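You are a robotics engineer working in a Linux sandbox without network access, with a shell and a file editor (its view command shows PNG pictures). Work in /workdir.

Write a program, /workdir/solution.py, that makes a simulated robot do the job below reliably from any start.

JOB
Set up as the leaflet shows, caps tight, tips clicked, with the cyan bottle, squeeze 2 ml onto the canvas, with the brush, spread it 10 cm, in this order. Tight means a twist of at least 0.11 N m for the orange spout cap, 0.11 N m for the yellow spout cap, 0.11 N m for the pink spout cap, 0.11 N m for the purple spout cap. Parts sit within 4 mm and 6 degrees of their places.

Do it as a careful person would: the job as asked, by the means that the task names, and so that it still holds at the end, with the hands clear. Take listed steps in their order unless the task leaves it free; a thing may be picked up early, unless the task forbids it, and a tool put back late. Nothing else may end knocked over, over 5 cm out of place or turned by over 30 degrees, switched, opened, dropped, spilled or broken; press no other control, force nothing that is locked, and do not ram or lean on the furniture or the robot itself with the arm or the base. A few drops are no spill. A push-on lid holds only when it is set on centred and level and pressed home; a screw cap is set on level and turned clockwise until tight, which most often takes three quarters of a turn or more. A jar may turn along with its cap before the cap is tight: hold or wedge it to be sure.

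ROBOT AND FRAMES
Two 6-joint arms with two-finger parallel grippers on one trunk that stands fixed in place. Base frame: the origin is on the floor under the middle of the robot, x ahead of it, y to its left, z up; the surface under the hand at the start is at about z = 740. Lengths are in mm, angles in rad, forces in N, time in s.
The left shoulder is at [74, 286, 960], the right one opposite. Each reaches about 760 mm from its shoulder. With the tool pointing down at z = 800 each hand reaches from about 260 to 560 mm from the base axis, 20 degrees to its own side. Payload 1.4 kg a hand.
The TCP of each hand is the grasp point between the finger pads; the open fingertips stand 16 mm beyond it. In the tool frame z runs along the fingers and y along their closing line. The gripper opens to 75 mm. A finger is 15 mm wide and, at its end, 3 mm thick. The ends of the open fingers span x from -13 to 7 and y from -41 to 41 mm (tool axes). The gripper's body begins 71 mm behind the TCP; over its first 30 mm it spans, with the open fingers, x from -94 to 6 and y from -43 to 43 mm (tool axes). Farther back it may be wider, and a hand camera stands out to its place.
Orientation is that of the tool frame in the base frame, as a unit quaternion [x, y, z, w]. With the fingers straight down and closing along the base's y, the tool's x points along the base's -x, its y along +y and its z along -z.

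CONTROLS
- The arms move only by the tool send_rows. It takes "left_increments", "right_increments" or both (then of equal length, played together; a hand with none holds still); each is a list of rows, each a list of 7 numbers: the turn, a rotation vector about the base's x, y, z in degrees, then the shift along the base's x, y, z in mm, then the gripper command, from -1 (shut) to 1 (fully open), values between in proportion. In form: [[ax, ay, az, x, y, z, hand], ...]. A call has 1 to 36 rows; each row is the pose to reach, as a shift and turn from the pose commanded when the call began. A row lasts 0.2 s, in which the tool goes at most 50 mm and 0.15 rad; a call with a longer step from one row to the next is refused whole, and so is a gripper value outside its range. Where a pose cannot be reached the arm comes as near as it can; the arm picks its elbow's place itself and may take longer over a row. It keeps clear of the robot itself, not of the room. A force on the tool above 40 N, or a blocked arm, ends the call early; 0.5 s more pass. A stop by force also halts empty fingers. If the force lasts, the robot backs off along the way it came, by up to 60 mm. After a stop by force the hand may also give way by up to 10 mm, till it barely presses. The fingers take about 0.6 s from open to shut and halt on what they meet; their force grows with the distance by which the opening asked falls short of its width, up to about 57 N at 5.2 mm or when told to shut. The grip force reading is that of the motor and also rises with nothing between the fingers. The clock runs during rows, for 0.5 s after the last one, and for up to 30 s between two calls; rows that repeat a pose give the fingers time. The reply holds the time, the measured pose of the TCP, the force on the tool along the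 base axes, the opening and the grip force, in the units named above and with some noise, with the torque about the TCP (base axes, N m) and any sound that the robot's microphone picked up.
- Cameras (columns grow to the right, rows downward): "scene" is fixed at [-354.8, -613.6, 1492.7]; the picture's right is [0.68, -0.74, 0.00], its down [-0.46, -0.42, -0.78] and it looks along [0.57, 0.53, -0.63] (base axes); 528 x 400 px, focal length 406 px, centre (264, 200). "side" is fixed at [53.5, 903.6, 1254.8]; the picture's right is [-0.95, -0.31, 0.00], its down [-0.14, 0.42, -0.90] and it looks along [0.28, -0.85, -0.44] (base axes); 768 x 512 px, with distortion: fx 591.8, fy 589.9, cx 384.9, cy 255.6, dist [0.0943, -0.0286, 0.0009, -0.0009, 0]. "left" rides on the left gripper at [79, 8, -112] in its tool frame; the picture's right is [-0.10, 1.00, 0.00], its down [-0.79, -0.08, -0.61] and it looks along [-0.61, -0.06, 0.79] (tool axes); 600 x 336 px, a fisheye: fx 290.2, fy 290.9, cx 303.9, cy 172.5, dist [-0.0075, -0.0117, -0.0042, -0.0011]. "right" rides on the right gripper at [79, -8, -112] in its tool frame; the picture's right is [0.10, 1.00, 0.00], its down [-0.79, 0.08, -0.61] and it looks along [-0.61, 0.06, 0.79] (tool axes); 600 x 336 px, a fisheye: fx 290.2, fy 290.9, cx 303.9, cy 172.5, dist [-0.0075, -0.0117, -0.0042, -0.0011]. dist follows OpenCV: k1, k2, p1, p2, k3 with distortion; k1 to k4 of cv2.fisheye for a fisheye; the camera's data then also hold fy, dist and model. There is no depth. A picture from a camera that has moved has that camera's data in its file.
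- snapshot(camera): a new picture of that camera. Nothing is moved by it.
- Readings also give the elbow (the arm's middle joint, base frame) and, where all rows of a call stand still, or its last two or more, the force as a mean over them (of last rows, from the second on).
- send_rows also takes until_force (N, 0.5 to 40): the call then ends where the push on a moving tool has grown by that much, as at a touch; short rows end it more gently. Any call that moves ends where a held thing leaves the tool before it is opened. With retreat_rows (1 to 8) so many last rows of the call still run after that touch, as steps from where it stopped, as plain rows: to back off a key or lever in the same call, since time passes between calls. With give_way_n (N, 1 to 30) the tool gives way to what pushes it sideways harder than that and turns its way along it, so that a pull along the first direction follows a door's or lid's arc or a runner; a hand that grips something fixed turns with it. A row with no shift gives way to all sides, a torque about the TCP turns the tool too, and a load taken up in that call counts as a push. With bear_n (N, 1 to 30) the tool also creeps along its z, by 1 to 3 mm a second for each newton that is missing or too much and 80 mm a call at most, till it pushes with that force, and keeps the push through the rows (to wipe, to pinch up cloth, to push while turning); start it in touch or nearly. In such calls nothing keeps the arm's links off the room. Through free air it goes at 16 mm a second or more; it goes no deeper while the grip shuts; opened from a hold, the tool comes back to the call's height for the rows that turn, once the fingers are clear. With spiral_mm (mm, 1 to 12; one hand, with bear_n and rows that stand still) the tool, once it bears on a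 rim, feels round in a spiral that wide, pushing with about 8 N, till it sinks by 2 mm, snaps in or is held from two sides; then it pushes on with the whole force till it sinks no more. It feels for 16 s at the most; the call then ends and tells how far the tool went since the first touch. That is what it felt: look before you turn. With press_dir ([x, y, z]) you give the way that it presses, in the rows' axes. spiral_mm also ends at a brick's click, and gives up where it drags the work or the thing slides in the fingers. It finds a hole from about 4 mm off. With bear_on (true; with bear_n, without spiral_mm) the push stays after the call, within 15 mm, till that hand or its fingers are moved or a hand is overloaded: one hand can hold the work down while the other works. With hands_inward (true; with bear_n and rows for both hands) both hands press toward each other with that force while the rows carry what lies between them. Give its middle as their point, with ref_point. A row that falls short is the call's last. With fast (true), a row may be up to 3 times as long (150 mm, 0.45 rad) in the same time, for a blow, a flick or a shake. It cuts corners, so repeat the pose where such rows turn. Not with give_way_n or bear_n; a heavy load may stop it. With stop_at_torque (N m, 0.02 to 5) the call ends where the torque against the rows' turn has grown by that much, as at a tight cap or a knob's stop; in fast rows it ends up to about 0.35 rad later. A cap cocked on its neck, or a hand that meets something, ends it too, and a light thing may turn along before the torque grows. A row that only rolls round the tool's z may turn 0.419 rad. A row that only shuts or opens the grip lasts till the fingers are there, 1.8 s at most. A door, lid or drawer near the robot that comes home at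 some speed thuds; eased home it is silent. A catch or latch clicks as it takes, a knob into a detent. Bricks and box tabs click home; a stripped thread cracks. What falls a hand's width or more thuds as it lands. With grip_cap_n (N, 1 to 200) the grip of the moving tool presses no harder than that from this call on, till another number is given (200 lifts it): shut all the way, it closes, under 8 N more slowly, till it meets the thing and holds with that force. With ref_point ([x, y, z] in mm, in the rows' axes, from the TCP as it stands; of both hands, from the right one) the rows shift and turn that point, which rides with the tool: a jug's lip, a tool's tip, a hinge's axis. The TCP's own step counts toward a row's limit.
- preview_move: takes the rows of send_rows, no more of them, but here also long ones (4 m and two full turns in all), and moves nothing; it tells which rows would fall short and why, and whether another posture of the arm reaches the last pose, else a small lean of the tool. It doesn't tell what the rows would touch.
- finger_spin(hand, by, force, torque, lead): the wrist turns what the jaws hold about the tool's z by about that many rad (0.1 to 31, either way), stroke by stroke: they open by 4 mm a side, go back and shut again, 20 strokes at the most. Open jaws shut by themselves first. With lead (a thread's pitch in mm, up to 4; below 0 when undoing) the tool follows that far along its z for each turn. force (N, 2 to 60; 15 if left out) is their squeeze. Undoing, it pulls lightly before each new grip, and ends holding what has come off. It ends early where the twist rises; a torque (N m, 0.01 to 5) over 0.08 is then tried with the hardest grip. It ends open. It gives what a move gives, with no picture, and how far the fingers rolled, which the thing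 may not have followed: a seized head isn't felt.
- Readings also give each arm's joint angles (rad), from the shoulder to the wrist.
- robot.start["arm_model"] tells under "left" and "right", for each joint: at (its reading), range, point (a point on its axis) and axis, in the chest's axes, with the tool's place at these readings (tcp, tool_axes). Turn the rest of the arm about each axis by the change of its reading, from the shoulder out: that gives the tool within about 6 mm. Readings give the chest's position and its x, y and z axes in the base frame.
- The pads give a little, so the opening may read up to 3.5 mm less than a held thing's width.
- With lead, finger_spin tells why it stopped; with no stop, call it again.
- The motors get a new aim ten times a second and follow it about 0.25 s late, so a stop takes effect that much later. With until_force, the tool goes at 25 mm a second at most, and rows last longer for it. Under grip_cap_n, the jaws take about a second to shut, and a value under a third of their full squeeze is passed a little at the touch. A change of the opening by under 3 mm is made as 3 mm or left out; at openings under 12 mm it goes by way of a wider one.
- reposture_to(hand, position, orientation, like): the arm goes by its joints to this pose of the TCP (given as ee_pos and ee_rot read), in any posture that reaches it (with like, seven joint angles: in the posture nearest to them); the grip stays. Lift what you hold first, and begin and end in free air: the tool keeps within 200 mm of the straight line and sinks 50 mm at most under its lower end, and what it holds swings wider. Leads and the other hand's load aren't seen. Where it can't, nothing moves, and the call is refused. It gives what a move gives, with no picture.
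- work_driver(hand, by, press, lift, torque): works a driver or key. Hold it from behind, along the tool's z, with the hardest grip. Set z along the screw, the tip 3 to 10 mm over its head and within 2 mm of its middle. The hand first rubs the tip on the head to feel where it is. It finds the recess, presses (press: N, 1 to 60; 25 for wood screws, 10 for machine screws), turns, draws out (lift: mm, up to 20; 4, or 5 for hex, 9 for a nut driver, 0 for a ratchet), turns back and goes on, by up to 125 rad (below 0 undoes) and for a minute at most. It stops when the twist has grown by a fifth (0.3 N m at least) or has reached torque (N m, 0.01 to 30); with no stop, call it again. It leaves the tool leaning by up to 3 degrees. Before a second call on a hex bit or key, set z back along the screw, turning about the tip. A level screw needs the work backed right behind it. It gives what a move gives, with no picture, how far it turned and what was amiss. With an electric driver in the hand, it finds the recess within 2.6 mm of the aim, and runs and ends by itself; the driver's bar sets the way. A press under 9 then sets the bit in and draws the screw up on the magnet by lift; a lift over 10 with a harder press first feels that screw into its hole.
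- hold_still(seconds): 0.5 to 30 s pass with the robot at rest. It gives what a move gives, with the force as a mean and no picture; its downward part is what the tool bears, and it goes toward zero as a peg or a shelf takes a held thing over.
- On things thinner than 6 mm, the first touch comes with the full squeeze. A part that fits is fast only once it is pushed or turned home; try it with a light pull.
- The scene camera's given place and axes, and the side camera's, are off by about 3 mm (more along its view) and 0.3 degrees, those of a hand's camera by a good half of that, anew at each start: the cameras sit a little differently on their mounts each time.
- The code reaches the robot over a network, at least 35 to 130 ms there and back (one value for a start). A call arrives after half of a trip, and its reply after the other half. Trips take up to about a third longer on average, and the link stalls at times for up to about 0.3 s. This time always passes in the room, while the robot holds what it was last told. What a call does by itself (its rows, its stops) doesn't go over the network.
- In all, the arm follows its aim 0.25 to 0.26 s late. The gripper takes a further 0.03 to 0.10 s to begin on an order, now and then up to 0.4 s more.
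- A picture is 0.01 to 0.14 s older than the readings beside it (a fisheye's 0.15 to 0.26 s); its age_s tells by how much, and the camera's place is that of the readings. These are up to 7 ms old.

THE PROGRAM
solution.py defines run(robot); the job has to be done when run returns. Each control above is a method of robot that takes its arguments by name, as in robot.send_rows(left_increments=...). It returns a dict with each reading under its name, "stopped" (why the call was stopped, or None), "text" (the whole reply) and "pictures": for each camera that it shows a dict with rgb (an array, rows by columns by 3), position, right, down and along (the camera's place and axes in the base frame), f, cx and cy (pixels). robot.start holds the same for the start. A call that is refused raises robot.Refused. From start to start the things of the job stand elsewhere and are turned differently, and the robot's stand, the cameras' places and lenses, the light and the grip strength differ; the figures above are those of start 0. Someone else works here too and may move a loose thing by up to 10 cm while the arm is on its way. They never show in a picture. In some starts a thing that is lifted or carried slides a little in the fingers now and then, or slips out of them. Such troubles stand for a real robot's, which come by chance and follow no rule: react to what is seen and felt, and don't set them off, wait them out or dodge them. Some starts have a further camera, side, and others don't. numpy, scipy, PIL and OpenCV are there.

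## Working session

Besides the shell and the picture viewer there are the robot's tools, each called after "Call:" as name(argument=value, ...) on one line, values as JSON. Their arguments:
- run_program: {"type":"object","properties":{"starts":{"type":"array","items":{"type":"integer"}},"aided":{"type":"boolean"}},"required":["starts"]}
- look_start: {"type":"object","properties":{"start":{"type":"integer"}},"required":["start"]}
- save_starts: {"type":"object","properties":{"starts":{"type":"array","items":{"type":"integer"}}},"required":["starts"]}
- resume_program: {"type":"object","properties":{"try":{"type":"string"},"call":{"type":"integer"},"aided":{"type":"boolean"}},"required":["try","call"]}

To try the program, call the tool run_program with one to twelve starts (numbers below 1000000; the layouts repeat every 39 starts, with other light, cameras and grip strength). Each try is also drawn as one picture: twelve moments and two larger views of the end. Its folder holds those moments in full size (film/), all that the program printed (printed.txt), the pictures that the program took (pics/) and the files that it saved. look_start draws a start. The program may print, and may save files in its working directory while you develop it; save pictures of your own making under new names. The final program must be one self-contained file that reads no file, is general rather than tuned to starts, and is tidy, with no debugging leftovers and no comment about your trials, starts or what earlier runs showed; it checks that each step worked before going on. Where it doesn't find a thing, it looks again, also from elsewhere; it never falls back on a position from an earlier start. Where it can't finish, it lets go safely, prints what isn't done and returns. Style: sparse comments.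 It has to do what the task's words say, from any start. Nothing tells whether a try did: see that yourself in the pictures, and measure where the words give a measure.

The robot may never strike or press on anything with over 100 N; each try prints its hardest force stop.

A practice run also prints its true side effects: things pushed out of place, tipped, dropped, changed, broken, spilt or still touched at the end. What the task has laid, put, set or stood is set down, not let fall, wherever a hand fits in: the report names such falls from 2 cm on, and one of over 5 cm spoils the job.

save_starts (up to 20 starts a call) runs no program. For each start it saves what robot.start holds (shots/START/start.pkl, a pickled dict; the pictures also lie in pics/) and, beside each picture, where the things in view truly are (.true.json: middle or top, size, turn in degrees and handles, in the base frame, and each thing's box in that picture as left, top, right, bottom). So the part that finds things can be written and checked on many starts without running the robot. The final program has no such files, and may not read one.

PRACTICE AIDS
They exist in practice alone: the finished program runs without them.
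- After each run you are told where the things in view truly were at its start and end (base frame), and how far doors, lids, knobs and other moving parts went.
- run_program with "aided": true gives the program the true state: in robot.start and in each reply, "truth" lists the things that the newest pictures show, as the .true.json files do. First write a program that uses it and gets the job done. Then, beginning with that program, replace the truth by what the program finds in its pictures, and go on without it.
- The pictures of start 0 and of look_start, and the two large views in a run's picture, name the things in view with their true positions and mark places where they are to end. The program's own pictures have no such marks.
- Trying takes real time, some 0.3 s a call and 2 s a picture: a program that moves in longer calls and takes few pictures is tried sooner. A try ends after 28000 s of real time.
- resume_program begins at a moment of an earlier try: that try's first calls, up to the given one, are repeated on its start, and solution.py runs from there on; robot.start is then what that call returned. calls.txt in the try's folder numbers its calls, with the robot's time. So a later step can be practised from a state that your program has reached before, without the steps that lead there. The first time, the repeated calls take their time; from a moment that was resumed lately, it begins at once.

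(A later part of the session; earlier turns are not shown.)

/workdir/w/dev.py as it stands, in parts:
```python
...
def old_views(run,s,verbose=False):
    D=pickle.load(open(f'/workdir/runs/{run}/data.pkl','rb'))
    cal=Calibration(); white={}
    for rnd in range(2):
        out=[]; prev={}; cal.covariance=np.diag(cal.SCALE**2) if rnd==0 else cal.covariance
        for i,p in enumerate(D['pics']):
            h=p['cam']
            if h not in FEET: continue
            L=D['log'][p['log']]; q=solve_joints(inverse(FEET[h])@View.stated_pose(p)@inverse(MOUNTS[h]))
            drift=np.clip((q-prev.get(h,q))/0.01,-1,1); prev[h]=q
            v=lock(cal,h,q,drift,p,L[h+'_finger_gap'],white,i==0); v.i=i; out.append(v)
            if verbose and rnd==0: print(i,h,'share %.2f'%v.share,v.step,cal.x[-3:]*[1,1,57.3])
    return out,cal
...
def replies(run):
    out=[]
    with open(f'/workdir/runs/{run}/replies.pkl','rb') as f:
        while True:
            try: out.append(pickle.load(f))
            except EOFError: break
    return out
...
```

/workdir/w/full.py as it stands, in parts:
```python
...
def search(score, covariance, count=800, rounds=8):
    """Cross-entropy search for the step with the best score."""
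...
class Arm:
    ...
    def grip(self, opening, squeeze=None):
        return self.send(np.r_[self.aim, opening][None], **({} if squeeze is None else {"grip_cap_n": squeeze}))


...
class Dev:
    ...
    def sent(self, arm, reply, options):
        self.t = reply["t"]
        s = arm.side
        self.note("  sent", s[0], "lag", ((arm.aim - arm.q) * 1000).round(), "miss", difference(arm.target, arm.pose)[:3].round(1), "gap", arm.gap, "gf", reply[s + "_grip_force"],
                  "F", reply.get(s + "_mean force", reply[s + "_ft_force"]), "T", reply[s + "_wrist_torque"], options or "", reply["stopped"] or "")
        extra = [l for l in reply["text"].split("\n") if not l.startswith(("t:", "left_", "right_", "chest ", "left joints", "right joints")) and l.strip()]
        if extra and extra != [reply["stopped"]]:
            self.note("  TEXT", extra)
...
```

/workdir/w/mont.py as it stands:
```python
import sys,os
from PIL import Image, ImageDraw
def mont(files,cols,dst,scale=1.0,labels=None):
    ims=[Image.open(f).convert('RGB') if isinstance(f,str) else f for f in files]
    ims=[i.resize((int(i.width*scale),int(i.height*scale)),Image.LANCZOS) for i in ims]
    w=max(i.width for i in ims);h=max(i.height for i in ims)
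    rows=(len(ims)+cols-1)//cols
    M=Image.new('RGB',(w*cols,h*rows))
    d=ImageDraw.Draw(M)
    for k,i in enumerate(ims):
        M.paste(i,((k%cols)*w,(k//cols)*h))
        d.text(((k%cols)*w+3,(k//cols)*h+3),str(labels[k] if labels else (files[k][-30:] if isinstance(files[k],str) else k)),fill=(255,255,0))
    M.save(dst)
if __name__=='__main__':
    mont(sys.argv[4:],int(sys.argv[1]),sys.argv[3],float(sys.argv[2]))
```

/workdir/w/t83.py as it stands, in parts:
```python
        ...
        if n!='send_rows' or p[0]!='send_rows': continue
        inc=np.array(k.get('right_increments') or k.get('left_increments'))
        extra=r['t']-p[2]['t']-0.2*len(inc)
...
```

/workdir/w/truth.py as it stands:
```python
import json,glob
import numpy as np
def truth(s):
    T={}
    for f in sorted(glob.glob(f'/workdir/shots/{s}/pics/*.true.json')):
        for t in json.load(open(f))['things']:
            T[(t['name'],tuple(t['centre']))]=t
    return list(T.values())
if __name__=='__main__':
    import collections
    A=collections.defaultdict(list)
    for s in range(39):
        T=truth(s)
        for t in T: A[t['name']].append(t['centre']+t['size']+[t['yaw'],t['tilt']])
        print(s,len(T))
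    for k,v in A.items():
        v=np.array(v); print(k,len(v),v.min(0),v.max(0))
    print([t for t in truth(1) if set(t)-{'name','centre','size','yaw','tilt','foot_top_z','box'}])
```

```bash
cd /workdir/w; cp -r src src_old11; grep -h "DOSE\|BLOB\|pulse lasted" /workdir/runs/036_*/log.txt | cut -c1-150 | head -70; echo; for d in /workdir/runs/037_*; do echo $d; grep -h "DOSE\|BLOB\|pulse lasted" $d/log.txt | cut -c1-110; done
```

```text
[545 t1335 c116] pulse lasted 1.10
[548 t1338 c116] DOSE 12.00 volume 0.00 
[550 t1342 c116] pulse lasted 1.00
[553 t1345 c116] DOSE 13.00 volume 0.00 
[555 t1348 c116] pulse lasted 1.10
[558 t1352 c116] DOSE 14.00 volume 0.00 
[560 t1355 c116] pulse lasted 1.00
[563 t1358 c116] DOSE 15.00 volume 0.00 
[565 t1362 c116] pulse lasted 1.10
[568 t1365 c117] DOSE 16.00 volume 0.00 
[583 t1403 c118] BLOB from above 11.35 [ -8.05 -60.04   1.  ] [-15.  -55.   17.6]
[587 t1353 c117] pulse lasted 1.00
[590 t1356 c117] DOSE 12.00 volume 1.01 [-23.26 -46.42   1.  ]
[592 t1359 c117] pulse lasted 1.00
[595 t1363 c117] DOSE 12.00 volume 2.11 [-23.2  -46.33   1.  ]
[613 t1404 c120] BLOB from above 2.47 [-22.84 -48.84   1.  ] [-15.  -55.   17.6]
[914 t2125 c187] pulse lasted 1.00
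[917 t2129 c187] DOSE 12.00 volume 1.12 [-21.5   62.05   1.  ]
[919 t2132 c187] pulse lasted 1.00
[922 t2135 c187] DOSE 12.00 volume 2.37 [-21.49  64.57   1.  ]
[934 t2168 c188] BLOB from above 2.36 [-20.12  61.24   1.  ] [-15.   55.   17.6]
[588 t1376 c125] pulse lasted 1.00
[591 t1380 c126] DOSE 12.00 volume 1.45 [-8.92 51.87  1.  ]
[593 t1383 c126] pulse lasted 1.00
[596 t1386 c126] DOSE 12.00 volume 3.13 [-9.8  51.44  1.  ]
[608 t1418 c127] BLOB from above 3.42 [-8.57 49.47  1.  ] [-15.   55.   17.6]
[580 t1434 c119] pulse lasted 1.00
[583 t1437 c119] DOSE 12.00 volume 1.36 [ -8.31 -59.35   1.  ]
[585 t1441 c119] pulse lasted 1.20
[588 t1444 c119] DOSE 12.00 volume 3.28 [ -6.84 -59.25   1.  ]
[600 t1477 c121] BLOB from above 3.61 [ -7.78 -63.14   1.  ] [-15.  -55.   17.6]
[628 t1497 c124] pulse lasted 1.00
[631 t1501 c124] DOSE 12.00 volume 0.00 
[633 t1504 c124] pulse lasted 0.90
[636 t1507 c125] DOSE 13.00 volume 0.00 
[638 t1510 c125] pulse lasted 1.00
[641 t1513 c125] DOSE 14.00 volume 0.00 
[643 t1516 c125] pulse lasted 1.00
[646 t1520 c125] DOSE 15.00 volume 0.00 
[648 t1523 c125] pulse lasted 0.90
[651 t1526 c125] DOSE 16.00 volume 0.00 
[666 t1563 c128] BLOB from above 10.88 [ -8.88 -62.02   1.  ] [-15.  -55.   17.6]
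[604 t1413 c126] pulse lasted 1.00
[607 t1416 c127] DOSE 12.00 volume 1.07 [ -5.52 -57.38   1.  ]
[609 t1419 c127] pulse lasted 1.00
[612 t1422 c127] DOSE 12.00 volume 1.75 [ -5.13 -57.77   1.  ]
[614 t1425 c127] pulse lasted 1.00
[617 t1429 c127] DOSE 12.00 volume 3.17 [ -5.09 -57.71   1.  ]
[629 t1458 c129] BLOB from above 3.42 [ -6.59 -61.92   1.  ] [-15.  -55.   17.6]
[590 t1504 c116] pulse lasted 1.00
[593 t1507 c116] DOSE 12.00 volume 0.70 [-17.23  67.52   1.  ]
[595 t1510 c116] pulse lasted 1.00
[598 t1513 c117] DOSE 12.00 volume 1.55 [-16.73  67.56   1.  ]
[600 t1517 c117] pulse lasted 0.90
[603 t1520 c117] DOSE 12.00 volume 2.29 [-16.72  68.41   1.  ]
[614 t1549 c118] BLOB from above 2.65 [-19.96  63.51   1.  ] [-15.   55.   17.6]
[587 t1534 c111] pulse lasted 1.00
[590 t1537 c112] DOSE 12.00 volume 0.93 [-7.57 46.66  1.  ]
[592 t1541 c112] pulse lasted 1.00
[595 t1544 c112] DOSE 12.00 volume 2.67 [-9.63 49.96  1.  ]
[607 t1576 c114] BLOB from above 2.64 [-11.21  47.37   1.  ] [-15.   55.   17.6]
[636 t1578 c128] pulse lasted 0.90
[639 t1582 c129] DOSE 12.00 volume 1.14 [ -5.65 -58.63   1.  ]
[641 t1585 c129] pulse lasted 1.00
[644 t1588 c129] DOSE 12.00 volume 2.53 [ -6.39 -57.9    1.  ]
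[656 t1620 c130] BLOB from above 2.64 [ -8.8  -61.18   1.  ] [-15.  -55.   17.6]

/workdir/runs/037_start66
[644 t1555 c131] pulse lasted 1.00
[648 t1559 c131] DOSE 12.00 volume 0.98 [ True  True  True  True]
[650 t1563 c131] pulse lasted 0.80
[654 t1567 c131] DOSE 12.00 volume 1.78 [ True  True  True  True]
[656 t1570 c131] pulse lasted 0.80
[660 t1575 c132] DOSE 12.00 volume 3.22 [ True  True  True  True]
[672 t1605 c133] BLOB from above 3.65 [-20.11 -45.51   1.  ] [-15.  -55.   17.6]
/workdir/runs/037_start67
[734 t1820 c144] pulse lasted 1.50
[738 t1824 c144] DOSE 12.00 volume 1.92 [ True  True  True  True]
[740 t1827 c144] pulse lasted 0.80
[744 t1832 c144] DOSE 12.00 volume 3.09 [ True  True  True  True]
[755 t1861 c146] BLOB from above 3.64 [ -8.17 -63.24   1.  ] [-15.  -55.   17.6]
/workdir/runs/037_start68
[632 t1545 c115] pulse lasted 1.00
[636 t1549 c116] DOSE 12.00 volume 1.16 [ True  True  True  True]
[638 t1553 c116] pulse lasted 1.20
[642 t1557 c116] DOSE 12.00 volume 2.84 [ True  True  True  True]
[654 t1590 c117] BLOB from above 2.83 [-7.49 45.14  1.  ] [-15.   55.   17.6]
/workdir/runs/037_start69
[783 t1912 c145] pulse lasted 1.00
[787 t1916 c145] DOSE 12.00 volume 0.80 [ True  True  True  True]
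[789 t1919 c145] pulse lasted 1.30
[793 t1923 c145] DOSE 12.00 volume 2.08 [ True  True  True  True]
[805 t1955 c147] BLOB from above 2.47 [-19.43  58.77   1.  ] [-15.   55.   17.6]
/workdir/runs/037_start70
[574 t1441 c109] pulse lasted 1.00
[578 t1446 c109] DOSE 12.00 volume 1.09 [ True  True  True  True]
[580 t1449 c109] pulse lasted 0.80
[584 t1454 c110] DOSE 12.00 volume 2.26 [ True  True  True  True]
[596 t1486 c111] BLOB from above 2.58 [-4.26 42.52  1.  ] [-15.   55.   17.6]
/workdir/runs/037_start71
[669 t1713 c132] pulse lasted 1.00
[673 t1717 c132] DOSE 12.00 volume 0.80 [ True  True  True  True]
[675 t1721 c132] pulse lasted 1.40
[679 t1726 c133] DOSE 12.00 volume 1.91 [ True  True  True  True]
[681 t1730 c133] pulse lasted 1.40
[685 t1734 c133] DOSE 12.00 volume 3.55 [ True  True  True  True]
[697 t1768 c135] BLOB from above 4.31 [-21.85  61.47   1.  ] [-15.   55.   17.6]
/workdir/runs/037_start72
[582 t1427 c119] BLOB from above 0.00  [-15.  -55.   17.6]
[585 t1433 c119] BLOB from above 0.00  [-15.  -55.   17.6]
[588 t1439 c120] BLOB from above 0.00  [-15.  -55.   17.6]
[591 t1445 c120] BLOB from above 0.01 [ -9.27 -48.31   1.  ] [-15.  -55.   17.6]
/workdir/runs/037_start73
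[605 t1505 c129] pulse lasted 1.00
[609 t1509 c130] DOSE 12.00 volume 1.36 [ True  True  True  True]
[611 t1512 c130] pulse lasted 0.80
[615 t1517 c130] DOSE 12.00 volume 2.73 [ True  True  True  True]
[628 t1550 c132] BLOB from above 3.02 [-14.19 -52.44   1.  ] [-15.  -55.   17.6]
/workdir/runs/037_start74
[583 t1408 c113] pulse lasted 1.00
[587 t1412 c113] DOSE 12.00 volume 0.75 [ True  True  True  True]
[589 t1415 c113] pulse lasted 0.80
[593 t1420 c113] DOSE 12.00 volume 1.52 [ True  True  True  True]
[595 t1423 c113] pulse lasted 1.30
[599 t1428 c114] DOSE 12.00 volume 2.92 [ True  True  True  True]
[610 t1454 c115] BLOB from above 3.32 [-15.21  60.41   1.  ] [-15.   55.   17.6]
/workdir/runs/037_start75
[630 t1557 c120] pulse lasted 1.10
[634 t1562 c120] DOSE 12.00 volume 0.79 [ True  True  True  True]
[636 t1566 c120] pulse lasted 1.30
[640 t1571 c121] DOSE 12.00 volume 1.98 [ True  True  True  True]
[642 t1574 c121] pulse lasted 0.90
[646 t1579 c121] DOSE 12.00 volume 2.67 [ True  True  True  True]
[657 t1608 c123] BLOB from above 2.89 [-12.82 -58.74   1.  ] [-15.  -55.   17.6]
/workdir/runs/037_start76
[619 t1545 c124] pulse lasted 1.00
[623 t1549 c124] DOSE 12.00 volume 1.49 [ True  True  True  True]
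[625 t1553 c124] pulse lasted 1.20
[629 t1557 c125] DOSE 12.00 volume 3.47 [ True  True  True  True]
[641 t1589 c126] BLOB from above 3.93 [-19.15 -42.64   1.  ] [-15.  -55.   17.6]
/workdir/runs/037_start77
[592 t1558 c110] pulse lasted 1.10
[596 t1563 c110] DOSE 12.00 volume 1.48 [ True  True  True  True]
[598 t1567 c110] pulse lasted 1.30
[602 t1571 c111] DOSE 12.00 volume 3.28 [ True  True  True  True]
[613 t1601 c112] BLOB from above 3.91 [-12.73 -59.44   1.  ] [-15.  -55.   17.6]
```

```bash
cd /workdir/runs; grep -H "DOSETEST" */log.txt | sed -E 's/log.txt:\[[^]]*\]//' | cut -c1-130 | head -70; ls /workdir/runs | sed 's/_.*//' | uniq -c | tr '\n' ' '
```

```text
025_start13/ DOSETEST none 30 0.00 inf
025_start13/ DOSETEST none 15 0.00 inf
025_start13/ DOSETEST none 30 0.75 inf
025_start13/ DOSETEST none 50 0.60 inf
025_start13/ DOSETEST none 0 0.00 inf
025_start13/ DOSETEST none 40 0.00 inf
025_start13/ DOSETEST none 60 0.00 inf
025_start16/ DOSETEST dip 50 closing -0.00 volume 1.79 [ 4.8  -7.81  1.  ] az -60.00
025_start16/ DOSETEST dip 50 closing -0.00 volume 3.06 [ 4.18 -5.93  1.  ] az -60.00
025_start16/ DOSETEST dip 30 closing -0.00 volume 1.77 [  5.99 -11.18   1.  ] az -60.00
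025_start16/ DOSETEST dip 30 closing -0.00 volume 4.04 [  5.65 -11.17   1.  ] az -60.00
025_start16/ DOSETEST dip 15 closing 0.00 volume 0.71 [-21.16  12.99   1.  ] az 150.00
025_start16/ DOSETEST dip 15 closing 0.00 volume 0.95 [-19.64  10.9    1.  ] az 150.00
025_start16/ DOSETEST dip 30 closing 0.75 volume 1.48 [17.    5.57  1.  ] az 0.00
025_start16/ DOSETEST dip 30 closing 0.75 volume 1.99 [15.74  7.06  1.  ] az 0.00
025_start16/ DOSETEST dip 50 closing -0.49 volume 1.48 [-4.77 11.05  1.  ] az 120.00
025_start16/ DOSETEST dip 50 closing -0.49 volume 2.89 [-2.39 10.62  1.  ] az 120.00
025_start16/ DOSETEST dip 0 closing 0.17 volume 0.24 [ 23.53 -16.77   1.  ] az -30.00
025_start16/ DOSETEST dip 0 closing 0.17 volume 0.61 [ 21.43 -14.42   1.  ] az -30.00
025_start16/ DOSETEST dip 40 closing 0.26 volume 1.64 [ 9.57 -6.63  1.  ] az -45.00
025_start16/ DOSETEST dip 40 closing 0.26 volume 3.12 [-2.81 -9.51  1.  ] az -45.00
025_start16/ DOSETEST none 60 0.00 inf
031_start13/ DOSETEST jog 6 volume 1.66 [ 14.82 -12.05   1.  ]
031_start13/ DOSETEST jog 6 volume 3.45 [ 13.2  -10.59   1.  ]
031_start13/ DOSETEST jog 6 volume 4.93 [12.63 -9.94  1.  ]
031_start13/ DOSETEST jog 3 volume 2.00 [-11.28  13.27   1.  ]
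031_start13/ DOSETEST jog 3 volume 4.14 [-10.01  12.33   1.  ]
031_start13/ DOSETEST jog 3 volume 6.58 [-8.88 11.97  1.  ]
031_start13/ DOSETEST jog 10 volume 1.19 [ 7.07 -7.21  1.  ]
031_start13/ DOSETEST jog 10 volume 2.37 [ 5.84 -6.49  1.  ]
031_start13/ DOSETEST jog 10 volume 4.02 [ 6.27 -7.14  1.  ]
031_start13/ DOSETEST jog 6 volume 0.90 [ 6.67 -9.49  1.  ]
031_start13/ DOSETEST jog 6 volume 2.48 [ 6.11 -5.93  1.  ]
031_start13/ DOSETEST jog 6 volume 4.02 [ 6.67 -5.64  1.  ]
031_start13/ DOSETEST jog 1.50 volume 1.34 [ 6.09 -5.03  1.  ]
031_start13/ DOSETEST jog 1.50 volume 2.83 [ 5.1  -5.39  1.  ]
031_start13/ DOSETEST jog 1.50 volume 4.31 [ 5.19 -4.45  1.  ]
031_start22/ DOSETEST jog 6 volume 1.09 [-18.07  10.67   1.  ]
031_start22/ DOSETEST jog 6 volume 2.76 [-17.44  11.51   1.  ]
031_start22/ DOSETEST jog 6 volume 4.04 [-17.24  11.64   1.  ]
031_start22/ DOSETEST jog 3 volume 1.15 [-17.75  11.55   1.  ]
031_start22/ DOSETEST jog 3 volume 2.80 [-16.83  11.85   1.  ]
031_start22/ DOSETEST jog 3 volume 4.82 [-16.82  11.54   1.  ]
031_start22/ DOSETEST jog 10 volume 1.09 [-14.3   19.75   1.  ]
031_start22/ DOSETEST jog 10 volume 2.92 [-12.45  18.16   1.  ]
031_start22/ DOSETEST jog 10 volume 5.05 [-12.28  17.32   1.  ]
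031_start22/ DOSETEST jog 6 volume 0.52 [13.49 -5.35  1.  ]
031_start22/ DOSETEST jog 6 volume 1.31 [10.53 -6.01  1.  ]
031_start22/ DOSETEST jog 6 volume 1.88 [10.23 -5.79  1.  ]
031_start22/ DOSETEST jog 1.50 volume 0.67 [-9.56 13.25  1.  ]
031_start22/ DOSETEST jog 1.50 volume 1.61 [-7.29 11.45  1.  ]
031_start22/ DOSETEST jog 1.50 volume 2.48 [-7.21 11.48  1.  ]
032_start13/ DOSETEST volume 1.77 [0.55 1.62 1.  ]
032_start13/ DOSETEST volume 3.72 [-0.02  2.2   1.  ]
032_start13/ DOSETEST volume 1.30 [-2.91  2.32  1.  ]
032_start13/ DOSETEST volume 2.72 [-0.86  1.72  1.  ]
032_start13/ DOSETEST volume 1.30 [1.75 0.88 1.  ]
032_start13/ DOSETEST volume 2.55 [2.02 1.49 1.  ]
032_start13/ DOSETEST volume 0.92 [-2.66  2.38  1.  ]
032_start13/ DOSETEST volume 1.95 [-2.41  1.19  1.  ]
032_start13/ DOSETEST volume 0.94 [0.88 7.92 1.  ]
032_start13/ DOSETEST volume 1.92 [0.83 9.3  1.  ]
032_start13/ DOSETEST volume 1.10 [-1.21  3.88  1.  ]
032_start13/ DOSETEST volume 1.92 [-2.58  5.4   1.  ]
032_start13/ DOSETEST volume 0.94 [2.38 0.08 1.  ]
032_start13/ DOSETEST volume 2.18 [ 3.09 -0.09  1.  ]
032_start13/ DOSETEST volume 0.82 [-3.28  0.44  1.  ]
032_start13/ DOSETEST volume 1.93 [-4.17  2.67  1.  ]
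033_start22/ DOSETEST volume 1.25 [-6.17  7.71  1.  ]
033_start22/ DOSETEST volume 2.47 [-5.97  8.3   1.  ]
      1 003       3 004       1 005       1 006       1 007      12 008       1 009       1 010       1 011       3 012       3 013       1 014       1 015       1 016       1 017       1 018       1 019       1 020       6 021       6 022       6 023      12 024      12 025      12 026       1 027       4 028       8 029       2 030       2 031       1 032       1 033       6 034      10 035      12 036      12 037 
```

```bash
cd /workdir/w; python - <<'E'
from dev import *
import re
for run in ['037_start66','037_start71','037_start75','037_start76','037_start74']:
    R=replies(run)
    print(run)
    for i,(n,k,r) in enumerate(R):
        if isinstance(k,dict) and k.get('grip_cap_n') in (12.0,13.0) and i>500:
            s='right' if 'right_increments' in k else 'left'
            for j in (i-1,i,i+1):
                rr=R[j][2]; print('   ',j,rr['t'],rr[s+'_finger_gap'],rr[s+'_grip_force'],end=' |')
            print()
E
```

```text
037_start66
    643 1553.8 44.2 5.7 |    644 1554.8 43.9 10.4 |    645 1556.2 44.2 6.0 |
    649 1561.9 44.2 5.6 |    650 1562.7 43.9 10.6 |    651 1564.1 44.2 6.3 |
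    655 1569.5 44.2 5.5 |    656 1570.3 43.9 10.5 |    657 1571.7 44.2 5.8 |
037_start71
    668 1711.8 44.7 5.1 |    669 1712.8 44.7 10.1 |    670 1714.3 44.7 5.3 |
    674 1719.8 44.7 5.5 |    675 1721.2 44.7 9.9 |    676 1722.6 44.7 5.4 |
    680 1728.2 44.7 5.8 |    681 1729.6 44.7 10.1 |    682 1731.0 44.7 5.6 |
037_start75
    629 1556.2 44.8 5.9 |    630 1557.3 44.8 10.0 |    631 1558.7 44.8 5.4 |
    635 1564.7 44.8 5.2 |    636 1566.0 44.8 10.3 |    637 1567.5 44.8 5.4 |
    641 1573.4 44.8 5.5 |    642 1574.3 44.8 10.6 |    643 1575.8 44.8 5.4 |
037_start76
    618 1544.0 44.8 6.3 |    619 1545.0 44.6 11.7 |    620 1546.3 44.8 6.8 |
    624 1551.7 44.8 6.3 |    625 1552.9 44.6 11.5 |    626 1554.3 44.8 6.2 |
037_start74
    582 1406.6 44.7 5.2 |    583 1407.6 44.7 9.7 |    584 1409.0 44.7 5.7 |
    588 1414.4 44.7 5.5 |    589 1415.2 44.7 10.3 |    590 1416.6 44.7 5.6 |
    594 1421.9 44.7 5.1 |    595 1423.2 44.7 9.7 |    596 1424.6 44.7 5.2 |
```

```bash
cd /workdir/w; python t100.py 2>&1 | tail -40; grep -n "FEET\b" src/a_base.py | head; sed -n 1,80p src/a_base.py
```

```text
[ 229.19 -392.26  740.06]
left [ inf  inf  inf  inf 9.67 5.28 3.88 3.82] [  0   0   0   0 260 260 260 260]
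0 [-1.24  1.3   0.92 -0.35 -0.45  0.16] 0.10456821244056845 [5.75]
0.7 [-1.21  1.15  1.19 -0.47 -0.48  0.17] 0.19255005604436293 [15.59]
1 [-1.19  1.1   1.29 -0.51 -0.49  0.18] 0.20598373895552524 [17.52]
right [29.01   inf   inf   inf   inf   inf   inf   inf] [260   0   0   0   0   0   0   0]
0 [ 0.03  0.08  2.6   0.65 -0.79  1.85] 0.1666743406767881 [6.28]
0.7 [ 0.15  0.05  2.51  0.88 -0.76  2.02] 0.003405462301888651 [11.82]
1 [ 0.2   0.05  2.47  0.97 -0.74  2.08] -0.05967181305878855 [17.83]
[1.9, 1.4, 1.2, 1.2, 1.1, 1.1, 1.1, 1.1]
[1.5, 1.1, 1.0, 0.9, 0.9, 0.9, 0.8, 0.8]
021_start27 left [-1.06  0.73  1.75  0.34 -0.55  1.19] plate 15.0 32 [208. -89. 875.] foot 375.0 26 [245. -52. 838.] other [226.]
023_start27 left [-1.06  0.74  1.74  0.34 -0.55  1.19] plate 15.0 32 [209. -90. 874.] foot 377.0 26 [246. -54. 837.] other [225.]
023_start27 left [-1.07  0.74  1.74  0.34 -0.55  1.19] plate 14.0 32 [207. -90. 873.] foot 376.0 26 [245. -53. 836.] other [226.]
028_start0 right [ 1.    0.2   2.39  0.22 -0.31  0.82] plate -10.0 40 [115. -83. 868.] foot 207.0 40 [115. -83. 868.] other [297.]
028_start6 left [-1.02 -0.27  2.73  0.21  0.58 -0.95] plate -7.0 40 [101. 164. 871.] foot 126.0 40 [101. 164. 871.] other [363.]
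037_start74 right [-0.27 -0.57  2.6   0.58  0.14 -0.22] plate 73.0 40 [ 129. -350.  951.] foot 70.0 40 [ 129. -350.  951.] other [380.]
037_start74 right [-0.27 -0.56  2.66  0.53  0.14 -0.22] plate 60.0 40 [ 126. -349.  938.] foot 66.0 40 [ 126. -349.  938.] other [379.]
037_start74 right [-0.28 -0.56  2.66  0.53  0.15 -0.23] plate 58.0 40 [ 126. -350.  936.] foot 66.0 40 [ 126. -350.  936.] other [381.]
037_start74 right [-0.29 -0.55  2.67  0.51  0.15 -0.23] plate 56.0 40 [ 125. -351.  934.] foot 67.0 40 [ 125. -351.  934.] other [382.]
037_start74 right [-0.28 -0.55  2.7   0.48  0.14 -0.23] plate 49.0 40 [ 124. -350.  927.] foot 65.0 40 [ 124. -350.  927.] other [382.]
037_start74 right [-0.28 -0.55  2.7   0.49  0.14 -0.23] plate 50.0 40 [ 123. -350.  928.] foot 64.0 40 [ 123. -350.  928.] other [383.]
037_start74 right [-0.29 -0.55  2.69  0.49  0.15 -0.23] plate 51.0 40 [ 123. -350.  929.] foot 65.0 40 [ 123. -350.  929.] other [383.]
037_start74 right [-0.3  -0.62  2.51  0.75  0.15 -0.25] plate 85.0 0 [ 246. -325.  907.] foot 62.0 40 [ 118. -352.  981.] other [388.]
037_start74 right [-0.3  -0.62  2.53  0.73  0.15 -0.24] plate 84.0 0 [ 247. -325.  904.] foot 62.0 40 [ 119. -352.  976.] other [388.]
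037_start74 right [-0.3  -0.61  2.52  0.74  0.14 -0.23] plate 84.0 0 [ 248. -325.  903.] foot 63.0 40 [ 120. -351.  978.] other [386.]
037_start74 right [-0.3  -0.61  2.52  0.74  0.14 -0.24] plate 84.0 0 [ 247. -325.  903.] foot 63.0 40 [ 120. -352.  977.] other [387.]
037_start74 right [-0.3  -0.62  2.52  0.74  0.14 -0.24] plate 83.0 0 [ 246. -324.  903.] foot 62.0 40 [ 119. -351.  977.] other [387.]
037_start74 right [-0.3  -0.61  2.52  0.74  0.14 -0.24] plate 84.0 0 [ 247. -325.  903.] foot 63.0 40 [ 119. -352.  977.] other [387.]
037_start74 right [-0.2  -0.32  2.42  0.78 -0.   -0.  ] plate 74.0 1 [ 246. -347.  879.] foot 71.0 40 [ 143. -327.  982.] other [80.]
037_start74 right [-0.2  -0.32  2.42  0.78 -0.   -0.  ] plate 74.0 1 [ 246. -347.  879.] foot 71.0 40 [ 142. -327.  982.] other [80.]
129:FEET = {"left": shift(60.0, 300.0, 960.0), "right": shift(60.0, -300.0, 960.0)}
210:        return nudged(FEET[side], self.part(side, x)[..., 18:24])
"""Sets up the pour kit as its leaflet shows, squeezes cyan paint onto the canvas and brushes it out.

Lengths are in mm and angles in rad; poses are 4 x 4 matrices in the robot's base frame.
"""
import contextlib
import copy
from collections import namedtuple

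import cv2
import numpy as np
from scipy import ndimage
from scipy.linalg import block_diag
from scipy.spatial import ConvexHull
from scipy.spatial.distance import cdist
from scipy.spatial.transform import Rotation

cv2.setNumThreads(1)
DEG = np.pi / 180

# The kit. Places on the tray are given from the middle of its four frames, x toward the rack.
TABLE = 740.0
MAT = TABLE + 13.7
RACK_TOP = MAT + 23.6
FRAMES = [(42.0, -105.0), (42.0, 105.0), (-42.0, -105.0), (-42.0, 105.0)]
HOLES = [(129.8, y) for y in (136.0, 68.0, 0.0, -68.0, -136.0)]
COLOURS = ["orange", "yellow", "pink", "purple"]


class Failed(Exception):
    """A step did not work; the message says how."""


# ---------------------------------------------------------------- geometry

def shift(x, y=0.0, z=0.0):
    x, y, z = np.broadcast_arrays(x, y, z)
    pose = np.tile(np.eye(4), x.shape + (1, 1))
    pose[..., 0, 3], pose[..., 1, 3], pose[..., 2, 3] = x, y, z
    return pose


def turn(axis, angle):
    i, j = {"x": (1, 2), "y": (2, 0), "z": (0, 1)}[axis]
    pose = np.tile(np.eye(4), np.shape(angle) + (1, 1))
    pose[..., i, i] = pose[..., j, j] = np.cos(angle)
    pose[..., j, i], pose[..., i, j] = np.sin(angle), -np.sin(angle)
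    return pose


def rigid(position, rotation):
    pose = shift(*np.moveaxis(np.asarray(position, float) + 0 * rotation[..., 0], -1, 0))
    pose[..., :3, :3] = rotation
    return pose


def inverse(pose):
    back = np.swapaxes(pose[..., :3, :3], -1, -2)
    return rigid(-(back @ pose[..., :3, 3:])[..., 0], back)


def apply(pose, points):
    return np.atleast_2d(points) @ np.swapaxes(pose[..., :3, :3], -1, -2) + pose[..., None, :3, 3]


def nudged(pose, step):
    """Shifts a pose by step[:3] and turns it about its own origin by step[3:], both in the outer axes."""
    step = np.asarray(step, float)
    spin = Rotation.from_rotvec(step[..., 3:].reshape(-1, 3)).as_matrix().reshape(step.shape[:-1] + (3, 3))
    return rigid(pose[..., :3, 3] + step[..., :3], spin @ pose[..., :3, :3])


def difference(a, b):
    """The step that takes pose b to pose a."""
    spin = a[..., :3, :3] @ np.swapaxes(b[..., :3, :3], -1, -2)
    vector = Rotation.from_matrix(spin.reshape(-1, 3, 3)).as_rotvec().reshape(spin.shape[:-1])
    return np.concatenate([a[..., :3, 3] - b[..., :3, 3], vector], -1)


def lever(offset):
    """Takes a step of a body at one point to its step at another, that far off."""
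```

```bash
cd /workdir/w; cat devhooks.py | head -150; cat dev.py; cat t20.py
```

```text
import pickle, time, os
from PIL import Image, ImageDraw
np.set_printoptions(precision=2, suppress=True, linewidth=200)


class Dev:
    def __init__(self):
        self.log, self.n, self.calls, self.t, self.sends = None, 0, 0, 0, []
        self.quiet = False
    def note(self, *a):
        if self.log is None:
            self.log = open("log.txt", "w")
        print(f"[{self.calls} t{self.t:.0f} c{time.process_time():.0f}]", *[f"{x:.2f}" if isinstance(x, (float, np.floating)) else x for x in a], file=self.log, flush=True)
    def sent(self, arm, reply, options):
        self.t = reply["t"]
        s = arm.side
        self.note("  sent", s[0], "lag", ((arm.aim - arm.q) * 1000).round(), "miss", difference(arm.target, arm.pose)[:3].round(1), "gap", arm.gap, "gf", reply[s + "_grip_force"],
                  "F", reply.get(s + "_mean force", reply[s + "_ft_force"]), "T", reply[s + "_wrist_torque"], options or "", reply["stopped"] or "")
        extra = [l for l in reply["text"].split("\n") if not l.startswith(("t:", "left_", "right_", "chest ", "left joints", "right joints")) and l.strip()]
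        if extra and extra != [reply["stopped"]]:
            self.note("  TEXT", extra)
    def viewed(self, world, view):
        self.n += 1
        view.n, self.world = self.n, world
        self.note("view", self.n, view.arm.side, "placed" if view.placed else "-", "tray", world.calibration.x[-3:] * (1, 1, 57.3))
    def draw(self, world, view, tag="", things=None, scale=1.5):
        im = Image.fromarray(view.rgb).resize((int(view.rgb.shape[1] * scale), int(view.rgb.shape[0] * scale)), Image.BICUBIC)
        d = ImageDraw.Draw(im)
        for t in things or world.things:
            if t.local is None or norm(t.pose[:3, 3] - view.eye) > 700: continue
            for paint, pts, n, dep in outline(view, t, t.pose, world.standing() if things else ()):
                for x, y in (view.project(apply(t.pose, pts)) + 0.5) * scale - 0.5: d.point((x, y), fill=(255, 0, 0) if t.lost else (0, 255, 0))
        P = apply(world.tray.pose, TRAY_POINTS)
        for x, y in (view.project(P)[view.sees(P)] + 0.5) * scale - 0.5: d.point((x, y), fill=(255, 255, 0))
        im = im.rotate(180) if view.fisheye else im
        ImageDraw.Draw(im).text((5, 20), f"{view.n} {tag}", fill=(255, 255, 0))
        os.makedirs("v", exist_ok=True); im.save(f"v/{view.n:03d}.jpg", quality=88)
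    def surveyed(self, world, views):
        for v in views: self.draw(world, v, "survey")
        for t in world.things: self.note(t.name, None if t.lost else (t.pose[:3, 3], heading(t.pose) / DEG))
        for side in FEET: self.note(side, world.calibration.part(side) / Calibration.UNITS)
    def save(self, world, name):
        pickle.dump(dict(state=freeze(world), calls=self.calls, n=self.n), open(f"state_{name}.pkl", "wb"))
        self.note("SAVED", name, "call", self.calls)


def freeze(obj):
    import io
    class P(pickle.Pickler):
        def persistent_id(self, o):
            if isinstance(o, Counting): return "robot"
            if isinstance(o, type) and globals().get(o.__name__) is o and o.__module__ == __name__: return "class " + o.__name__
    b = io.BytesIO(); P(b).dump(obj); return b.getvalue()


def thaw(path, robot=None):
    import io
    D = pickle.load(open(path, "rb"))
    class U(pickle.Unpickler):
        def persistent_load(self, pid): return robot if pid == "robot" else globals()[pid[6:]]
    DEV.calls, DEV.n = D["calls"], D["n"]
    return U(io.BytesIO(D["state"])).load()


class Counting:
    """Counts the calls and keeps the replies for a replay."""
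    def __init__(self, robot):
        self.robot, self.start, self.Refused = robot, robot.start, robot.Refused
        self.file = open("replies.pkl", "wb")
        self.keep(robot.start, "start", {})
    def keep(self, reply, name, kw):
        slim = dict(reply); DEV.last_truth = reply.get("truth") or getattr(DEV, "last_truth", [])
        if name != "start":
            slim["pictures"] = {c: dict(p, rgb=cv2.imencode(".png", p["rgb"])[1]) for c, p in (reply.get("pictures") or {}).items()}
        pickle.dump((name, kw, slim), self.file); self.file.flush()
    def __getattr__(self, name):
        if name.startswith("__"): raise AttributeError(name)
        def call(**kw):
            reply = getattr(self.robot, name)(**kw)
            DEV.calls += 1
            self.keep(reply, name, kw)
            return reply
        return call


DEV = Dev()
D6 = (1, 1, 1, 57.3, 57.3, 57.3)


def dev_truth(world, *things, camera=None):
    if "truth" not in world.robot.start: return
    T = world.robot.snapshot(camera=camera or "scene").get("truth") or []
    if isinstance(T, dict): T = T.get("things", T)
    for t in T:
        if any(x.name.split()[0] in t["name"] for x in things):
            DEV.note("   TRUTH", t["name"], t["centre"], t.get("yaw"), t.get("tilt"))
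DEV.truth = dev_truth
def start_number():
    return int(os.getcwd().rsplit("start", 1)[1].split("_")[0])


def dev_both(world, arm, tag, things=None):
    things = things or [arm.held]
    for a in (world.other(arm), arm):
        p = world.robot.snapshot(camera=a.side)["pictures"][a.side]
        DEV.n += 1
        im = Image.fromarray(np.asarray(p["rgb"])[..., :3]).resize((900, 504), Image.BICUBIC).rotate(180)
        ImageDraw.Draw(im).text((5, 20), f"{DEV.n} {tag}", fill=(255, 255, 0)); os.makedirs("v", exist_ok=True); im.save(f"v/{DEV.n:03d}.jpg", quality=90)
DEV.both = dev_both
def dev_patch(view, pixels, patch):
    im = view.sample(np.ascontiguousarray(view.rgb), pixels).copy()
    marked = im.copy(); marked[patch & ~ndimage.binary_erosion(patch)] = (255, 255, 0)
    os.makedirs("v", exist_ok=True)
    Image.fromarray(np.vstack([marked[::-1, ::-1]])).save(f"v/p{view.n:03d}.png"); DEV.draw(DEV.world, view, "paint", [DEV.world.cyan])
DEV.patch = dev_patch
def dev_true(thing):
    T = getattr(DEV, "last_truth", [])
    if isinstance(T, dict): T = T.get("things", T)
    word = {"riser": "stool", "cup": "small"}.get(thing.kind, thing.kind)
    T = [t for t in T if word in t["name"] and (thing.paint not in COLOURS or thing.paint in t["name"])]
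    if not T: return ""
    t = min(T, key=lambda t: norm(np.array(t["centre"]) - thing.pose[:3, 3]))
    return f"| TRUE {t['centre']} yaw {t.get('yaw')} tilt {t.get('tilt')}"
DEV.true = dev_true
DEV.dose_test = lambda *a: None
Piece.empty, Arm.adrift, Arm.hold = False, False, None
import sys,glob,pickle,json
sys.path.insert(0,'/workdir/w')
src=''.join(open(f).read() for f in sorted(glob.glob('/workdir/w/src/*.py')))+open('/workdir/w/devhooks.py').read()
open('/workdir/w/full.py','w').write(src)
from full import *
from truth import truth
from mont import mont
from PIL import Image, ImageDraw
np.set_printoptions(precision=2,suppress=True,linewidth=170)
def load(s): return pickle.load(open(f'/workdir/shots/{s}/start.pkl','rb'))
def true_tray(s):
    c=[t['centre'] for t in truth(s) if t['name']=='canvas'][0]; return shift(c[0]-81.6,c[1]-335.1,0.)
FOOT=FEET
def lock(cal,h,q,drift,p,gap,white,wide):
    pose,doubt=cal.expect(h,q,drift); v=View(p,pose,doubt); v.hand=h; v.gap=gap; tray=cal.tray()
    v.clear&=1-v.silhouette(finger_hulls(gap),4,MOUNTS[h])
    if h in white: v.white=white[h]
    st=None; big=np.sqrt(doubt.diagonal()[:3].max())>3 or np.sqrt(doubt.diagonal()[3:].max())>0.7*DEG
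    if big: st=nudged(pose,search(lambda x:tray_match(v,tray,nudged(pose,x),v.clear*0),doubt,count=1200 if wide else 300))
    f=fit_camera(v,tray,st,reaches=(8,5,3,2) if big else (5,3,2)); v.share=0 if f is None else f[3]; v.step=np.zeros(6)
    if v.share>0.5:
        v.step=difference(f[0],pose)*[1,1,1,57.3,57.3,57.3]
        v.pose=cal.learn(h,q,drift,*f[:3]); v.doubt=np.linalg.inv(np.linalg.inv(doubt)+f[1])
        if h not in white and v.balance(apply(cal.tray(),BARE_TABLE)): white[h]=v.white
    v.q=q; v.drift=drift
    return v
def old_views(run,s,verbose=False):
    D=pickle.load(open(f'/workdir/runs/{run}/data.pkl','rb'))
    cal=Calibration(); white={}
    for rnd in range(2):
        out=[]; prev={}; cal.covariance=np.diag(cal.SCALE**2) if rnd==0 else cal.covariance
        for i,p in enumerate(D['pics']):
            h=p['cam']
            if h not in FEET: continue
            L=D['log'][p['log']]; q=solve_joints(inverse(FEET[h])@View.stated_pose(p)@inverse(MOUNTS[h]))
            drift=np.clip((q-prev.get(h,q))/0.01,-1,1); prev[h]=q
            v=lock(cal,h,q,drift,p,L[h+'_finger_gap'],white,i==0); v.i=i; out.append(v)
            if verbose and rnd==0: print(i,h,'share %.2f'%v.share,v.step,cal.x[-3:]*[1,1,57.3])
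    return out,cal
def true_things(s,T=None):
    out=[]
    for t in T or truth(s):
        n=t['name']; w=n.split()
        kind,paint={'stool':('riser','sky'),'canvas':('canvas','marble'),'small':('cup','hollow')}.get(w[0]) or (('bottle',w[1]) if w[0]=='short' else (w[2],w[0]))
        th=Thing(n,kind,paint); c=t['centre']
        th.put(shift(c[0],c[1],t['foot_top_z'][0])@turn('z',(t['yaw']+(90 if kind=='canvas' else 0))*DEG)); out.append(th)
    return out
def kit():
    L=[Thing('canvas','canvas','marble'),Thing('brush','brush','orange')]+[Thing(f'riser {i}','riser','sky') for i in range(4)]
    L+=[Thing('cyan bottle','squeeze bottle','teal')]+[Thing(c+' bottle','bottle',c) for c in COLOURS]+[Thing('cup','cup','hollow')]
    return L+[Thing(c+' '+k,k,c) for k in('cap','tip') for c in COLOURS]
def draw(v,things,scale=1.5,others=None):
    im=Image.fromarray(v.rgb).resize((int(v.rgb.shape[1]*scale),int(v.rgb.shape[0]*scale)),Image.BICUBIC); d=ImageDraw.Draw(im)
    for t in things:
        if t.pose is None: continue
        for paint,pts,n,dep in outline(v,t,t.pose,[o for o in (others or things) if o.pose is not None]):
            for x,y in (v.project(apply(t.pose,pts))+0.5)*scale-0.5: d.point((x,y),fill=(0,255,0))
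    return im.rotate(180) if v.fisheye else im
def survey_offline(V,T,verbose=True,s=None):
    tray=Thing('tray','tray'); tray.put(T); known=[tray]; K=kit(); TT=true_things(s) if s is not None else []
    def allowed(p):
        x,y,_=apply(inverse(T),p)[0]; return -200<x<330 and -680<y<600 and not(-87<x and abs(y)<175)
    res=[]
    for t in K:
        t0=time.time(); r=find(t,V,790. if t.kind=='canvas' else TABLE,known,allowed)
        if r is None: res.append((t.name,0,None,None)); verbose and print(t.name,'NONE'); continue
        if r[0]>0.3: t.put(r[1]); t.doubt=r[2]; known.append(t)
        c=[u for u in TT if u.kind==t.kind and u.paint==t.paint]; e=None
        if c:
            P=true_tray(s)@inverse(T)@r[1]; u=min(c,key=lambda u:norm(u.pose[:2,3]-P[:2,3])); e=np.r_[P[:3,3]-u.pose[:3,3],wrap(heading(P)-heading(u.pose),np.pi/2)/DEG if t.kind in HEADINGS else 0]
        res.append((t.name,r[0],r[1],e))
        if verbose: print(t.name.ljust(14),'%.2f'%r[0],r[1][:3,3].round(1),'%.0f'%(heading(r[1])/DEG),e,np.sqrt(r[2].diagonal()[:2]),'%.2fs'%(time.time()-t0))
    return known,res
import time

def replies(run):
    out=[]
    with open(f'/workdir/runs/{run}/replies.pkl','rb') as f:
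        while True:
            try: out.append(pickle.load(f))
            except EOFError: break
    return out
class Replay:
    class Refused(Exception): pass
    def __init__(self,run,skip=0):
        self.R=replies(run); self.start=self.R[0][2]; self.i=1+skip
    def __getattr__(self,name):
        if name.startswith('__'): raise AttributeError(name)
        def call(**kw):
            n,k,r=self.R[self.i]; self.i+=1; assert n==name,(n,name,self.i)
            r=dict(r); r['pictures']={c:dict(p,rgb=cv2.imdecode(p['rgb'],1)) for c,p in r['pictures'].items()}
            return r
        return call
import full, os
def replay_survey(run):
    os.makedirs('/tmp/rp',exist_ok=True); os.chdir('/tmp/rp'); keep=[]
    w=World(Replay(run)); DEV.surveyed=lambda w,v: keep.extend(v); w.survey(); os.chdir('/workdir/w'); return w,keep
def views_of(run,state,skip=lambda i:False):
    """all hand views of a run, placed with the calibration of a saved state"""
    w=thaw(f'/workdir/runs/{state}'); out=[]; gap={}
    for t in w.things: t.local=None
    for i,(n,k,r) in enumerate(replies(run)):
        for s in FEET: gap[s]=r.get(s+'_finger_gap',gap.get(s))
        if n=='snapshot' and k['camera'] in FEET and not skip(i):
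            s=k['camera']; p=r['pictures'][s]; p=dict(p,rgb=cv2.imdecode(p['rgb'],1))
            q=solve_joints(inverse(FEET[s])@View.stated_pose(p)@inverse(MOUNTS[s])); pose,doubt=w.calibration.expect(s,q,0*q)
            v=View(p,pose,doubt+spread(.7,.1)); v.clear&=1-v.silhouette(finger_hulls(gap[s]),3,w.calibration.mount(s)); v.white=w.white[s]; v.side=s; v.call=i; v.gap=gap[s]; v.q=q
            f=fit_camera(v,w.tray.pose); v.share=0 if f is None else f[3]
            if v.share>0.5: v.pose=f[0]
            v.cache={}; out.append(v)
    return w,out
from mock import *
run=sys.argv[1]; s=int(run.split('start')[1])
w,m=mock_world(f'/workdir/runs/{run}/state_survey.pkl',s%39)
def ch(arm,cap): return cap.local[2,3]
w.cap_height=ch
full.paint_patch=lambda view,surface,halves,place,hiders: (lambda c:c[norm(c[:,:2])<14]+np.r_[place[:2],0])(grid(np.arange(-15,15,.5),np.arange(-15,15,.5),[1]))
def timed(f,*a):
    t,c,n=m.t,time.process_time(),m.n; f(*a); print(f.__name__,a,'sim %.0f cpu %.1f pics %d'%(m.t-t,time.process_time()-c,m.n-n),flush=True)
for k in range(4): timed(w.place_riser,k)
timed(w.place_canvas)
for f in (w.place_bottle,w.screw,w.fit_tip):
    for k in range(4): timed(f,k)
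timed(w.place_cup); timed(w.squeeze_paint); timed(w.find_paint); timed(w.spread_paint); print(m.t,m.n,time.process_time())
```

```bash
cd /workdir/w; python - <<'E'
from dev import *
import collections
D=collections.defaultdict(list)
for f in sorted(glob.glob('/workdir/runs/0[1-3]*/log.txt')):
    run=f.split('/')[3]
    for l in open(f):
        if 'grip_cap_n' in l and ' sent ' in l:
            import re
            m=re.search(r"gap ([\d.]+) gf ([\d.-]+).*grip_cap_n': (?:np.float64\()?([\d.]+)",l)
            if m and 42<float(m[1])<46.5: D[float(m[3])].append((run[:3]+'/'+run[9:],float(m[2])))
for k in sorted(D):
    v=np.array([x[1] for x in D[k]]); print(k,len(v),np.percentile(v,[0,10,50,90,100]).round(1), D[k][:10] if len(v)<40 else '')
E
grep -n "GRIPS\|LIGHT" -A3 src/c_things.py | head -30
```

```text
2.0 391 [ 1.7  5.3  5.9  6.5 24.8] 
4.0 8 [5.  5.4 5.6 5.7 5.8] [('023/15', 5.7), ('023/15', 5.6), ('030/13', 5.6), ('030/13', 5.7), ('030/13', 5.5), ('030/22', 5.8), ('030/22', 5.0), ('030/22', 5.6)]
5.0 12 [5.7 5.7 6.1 8.2 8.4] [('022/15', 8.2), ('022/15', 5.8), ('022/27', 8.4), ('022/27', 7.0), ('022/35', 8.0), ('022/35', 5.7), ('022/35', 6.1), ('022/35', 6.1), ('022/35', 6.5), ('022/35', 5.9)]
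6.0 4 [5.3 5.3 5.6 5.9 5.9] [('030/13', 5.4), ('030/13', 5.9), ('030/22', 5.8), ('030/22', 5.3)]
7.0 8 [ 5.1  5.4  6.  10.4 10.7] [('023/15', 5.1), ('023/15', 5.9), ('030/13', 6.1), ('030/13', 10.7), ('030/13', 6.5), ('030/22', 5.6), ('030/22', 10.2), ('030/22', 5.8)]
8.0 17 [ 5.2  5.4  5.9  9.2 10.4] [('022/27', 8.6), ('023/1', 5.5), ('023/15', 5.6), ('023/15', 5.6), ('023/15', 5.9), ('023/15', 5.2), ('023/15', 6.0), ('023/15', 5.7), ('023/15', 10.2), ('030/13', 6.5)]
9.0 7 [5.3 5.4 5.7 5.9 6.1] [('023/1', 5.6), ('023/15', 5.7), ('023/15', 5.7), ('023/15', 5.3), ('023/15', 5.8), ('030/13', 5.5), ('030/22', 6.1)]
10.0 15 [ 6.1 10.2 10.3 10.5 11.1] [('023/1', 11.1), ('023/1', 6.1), ('023/15', 10.2), ('023/15', 10.4), ('023/15', 10.4), ('023/15', 10.5), ('023/15', 10.3), ('023/15', 10.3), ('023/15', 10.3), ('023/15', 10.3)]
10.5 10 [ 5.4  5.9  8.3 15.1 52.1] [('024/0', 6.0), ('024/1', 6.1), ('024/15', 10.2), ('024/15', 10.4), ('024/3', 10.6), ('024/3', 6.4), ('024/36', 52.1), ('024/6', 5.4), ('035/49', 11.0), ('035/52', 6.1)]
10.51073340701654 1 [6.1 6.1 6.1 6.1 6.1] [('035/44', 6.1)]
10.740181747139637 1 [6.5 6.5 6.5 6.5 6.5] [('035/41', 6.5)]
11.0 33 [ 0.   5.6 10.3 51.1 56.2] [('023/1', 10.9), ('023/15', 10.6), ('023/15', 10.0), ('023/15', 10.3), ('023/15', 9.7), ('023/15', 10.3), ('023/15', 9.5), ('023/15', 10.6), ('023/15', 10.2), ('023/15', 10.4)]
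11.090234796829016 1 [11. 11. 11. 11. 11.] [('035/40', 11.0)]
11.137181627668307 1 [6. 6. 6. 6. 6.] [('035/53', 6.0)]
11.245529522596462 1 [10.8 10.8 10.8 10.8 10.8] [('035/52', 10.8)]
11.268161854888845 1 [10.9 10.9 10.9 10.9 10.9] [('035/39', 10.9)]
11.452258434647742 1 [11.6 11.6 11.6 11.6 11.6] [('035/44', 11.6)]
11.50950791206869 1 [10.7 10.7 10.7 10.7 10.7] [('035/50', 10.7)]
11.63839587551439 1 [10.6 10.6 10.6 10.6 10.6] [('035/42', 10.6)]
11.6933963469158 1 [10.1 10.1 10.1 10.1 10.1] [('035/45', 10.1)]
11.767749902317 1 [10.8 10.8 10.8 10.8 10.8] [('035/41', 10.8)]
12.0 182 [ 5.5  9.9 10.8 11.6 16.1] 
12.313624738043922 1 [11.3 11.3 11.3 11.3 11.3] [('035/53', 11.3)]
13.0 2 [ 9.7  9.8 10.1 10.4 10.5] [('036/54', 10.5), ('036/60', 9.7)]
14.0 4 [14.5 14.6 15.  15.3 15.4] [('022/35', 14.5), ('022/35', 15.1), ('036/54', 15.4), ('036/60', 14.8)]
15.0 2 [15.1 15.1 15.3 15.5 15.5] [('036/54', 15.1), ('036/60', 15.5)]
16.0 49 [10.3 12.5 15.6 17.4 18.1] 
18.0 3 [15.4 15.4 15.6 15.7 15.7] [('022/15', 15.4), ('022/15', 15.7), ('022/15', 15.6)]
20.0 2 [18.1 18.4 19.6 20.8 21.1] [('030/13', 18.1), ('030/22', 21.1)]
22.0 1 [21.3 21.3 21.3 21.3 21.3] [('022/27', 21.3)]
25.0 2 [24.  24.  24.2 24.4 24.5] [('022/35', 24.5), ('022/35', 24.0)]
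30.0 1 [31.2 31.2 31.2 31.2 31.2] [('022/27', 31.2)]
200.0 2742 [0.  0.  0.1 0.1 0.9] 
64:GRIPS = {"riser": Grip(35.5, 46.0, 25.0, 0.1), "bottle": Grip(23.6, 97.0, 30.0, 1.0), "cap": Grip(32.0, 2.5, 30.0, 0.0),
65-         "spout": Grip(6.4, 33.0, 20.0, 0.0), "tip": Grip(13.0, 8.0, 200.0, 0.0), "cup": Grip(47.5, 42.0, 6.0, 0.1),
66-         "squeeze bottle": Grip(45.0, 52.0, 16.0, 1.0), "canvas": Grip(18.0, 0.0, 200.0, 1.0), "brush": Grip(20.0, 1.5, 200.0, 0.2)}
67-# The squeeze that holds the cyan bottle on its side and lets no paint out.
68:LIGHT = 2.0
69-
70-
71-class Thing:
--
75:        self.name, self.kind, self.paint, self.grip = name, kind, paint, GRIPS.get(kind)
76-        self.pieces = pieces or pieces_of(kind, paint)
77-        self.points = np.vstack([piece.points for piece in self.pieces])
78-        self.middle = (self.points.min(0) + self.points.max(0)) / 2
```

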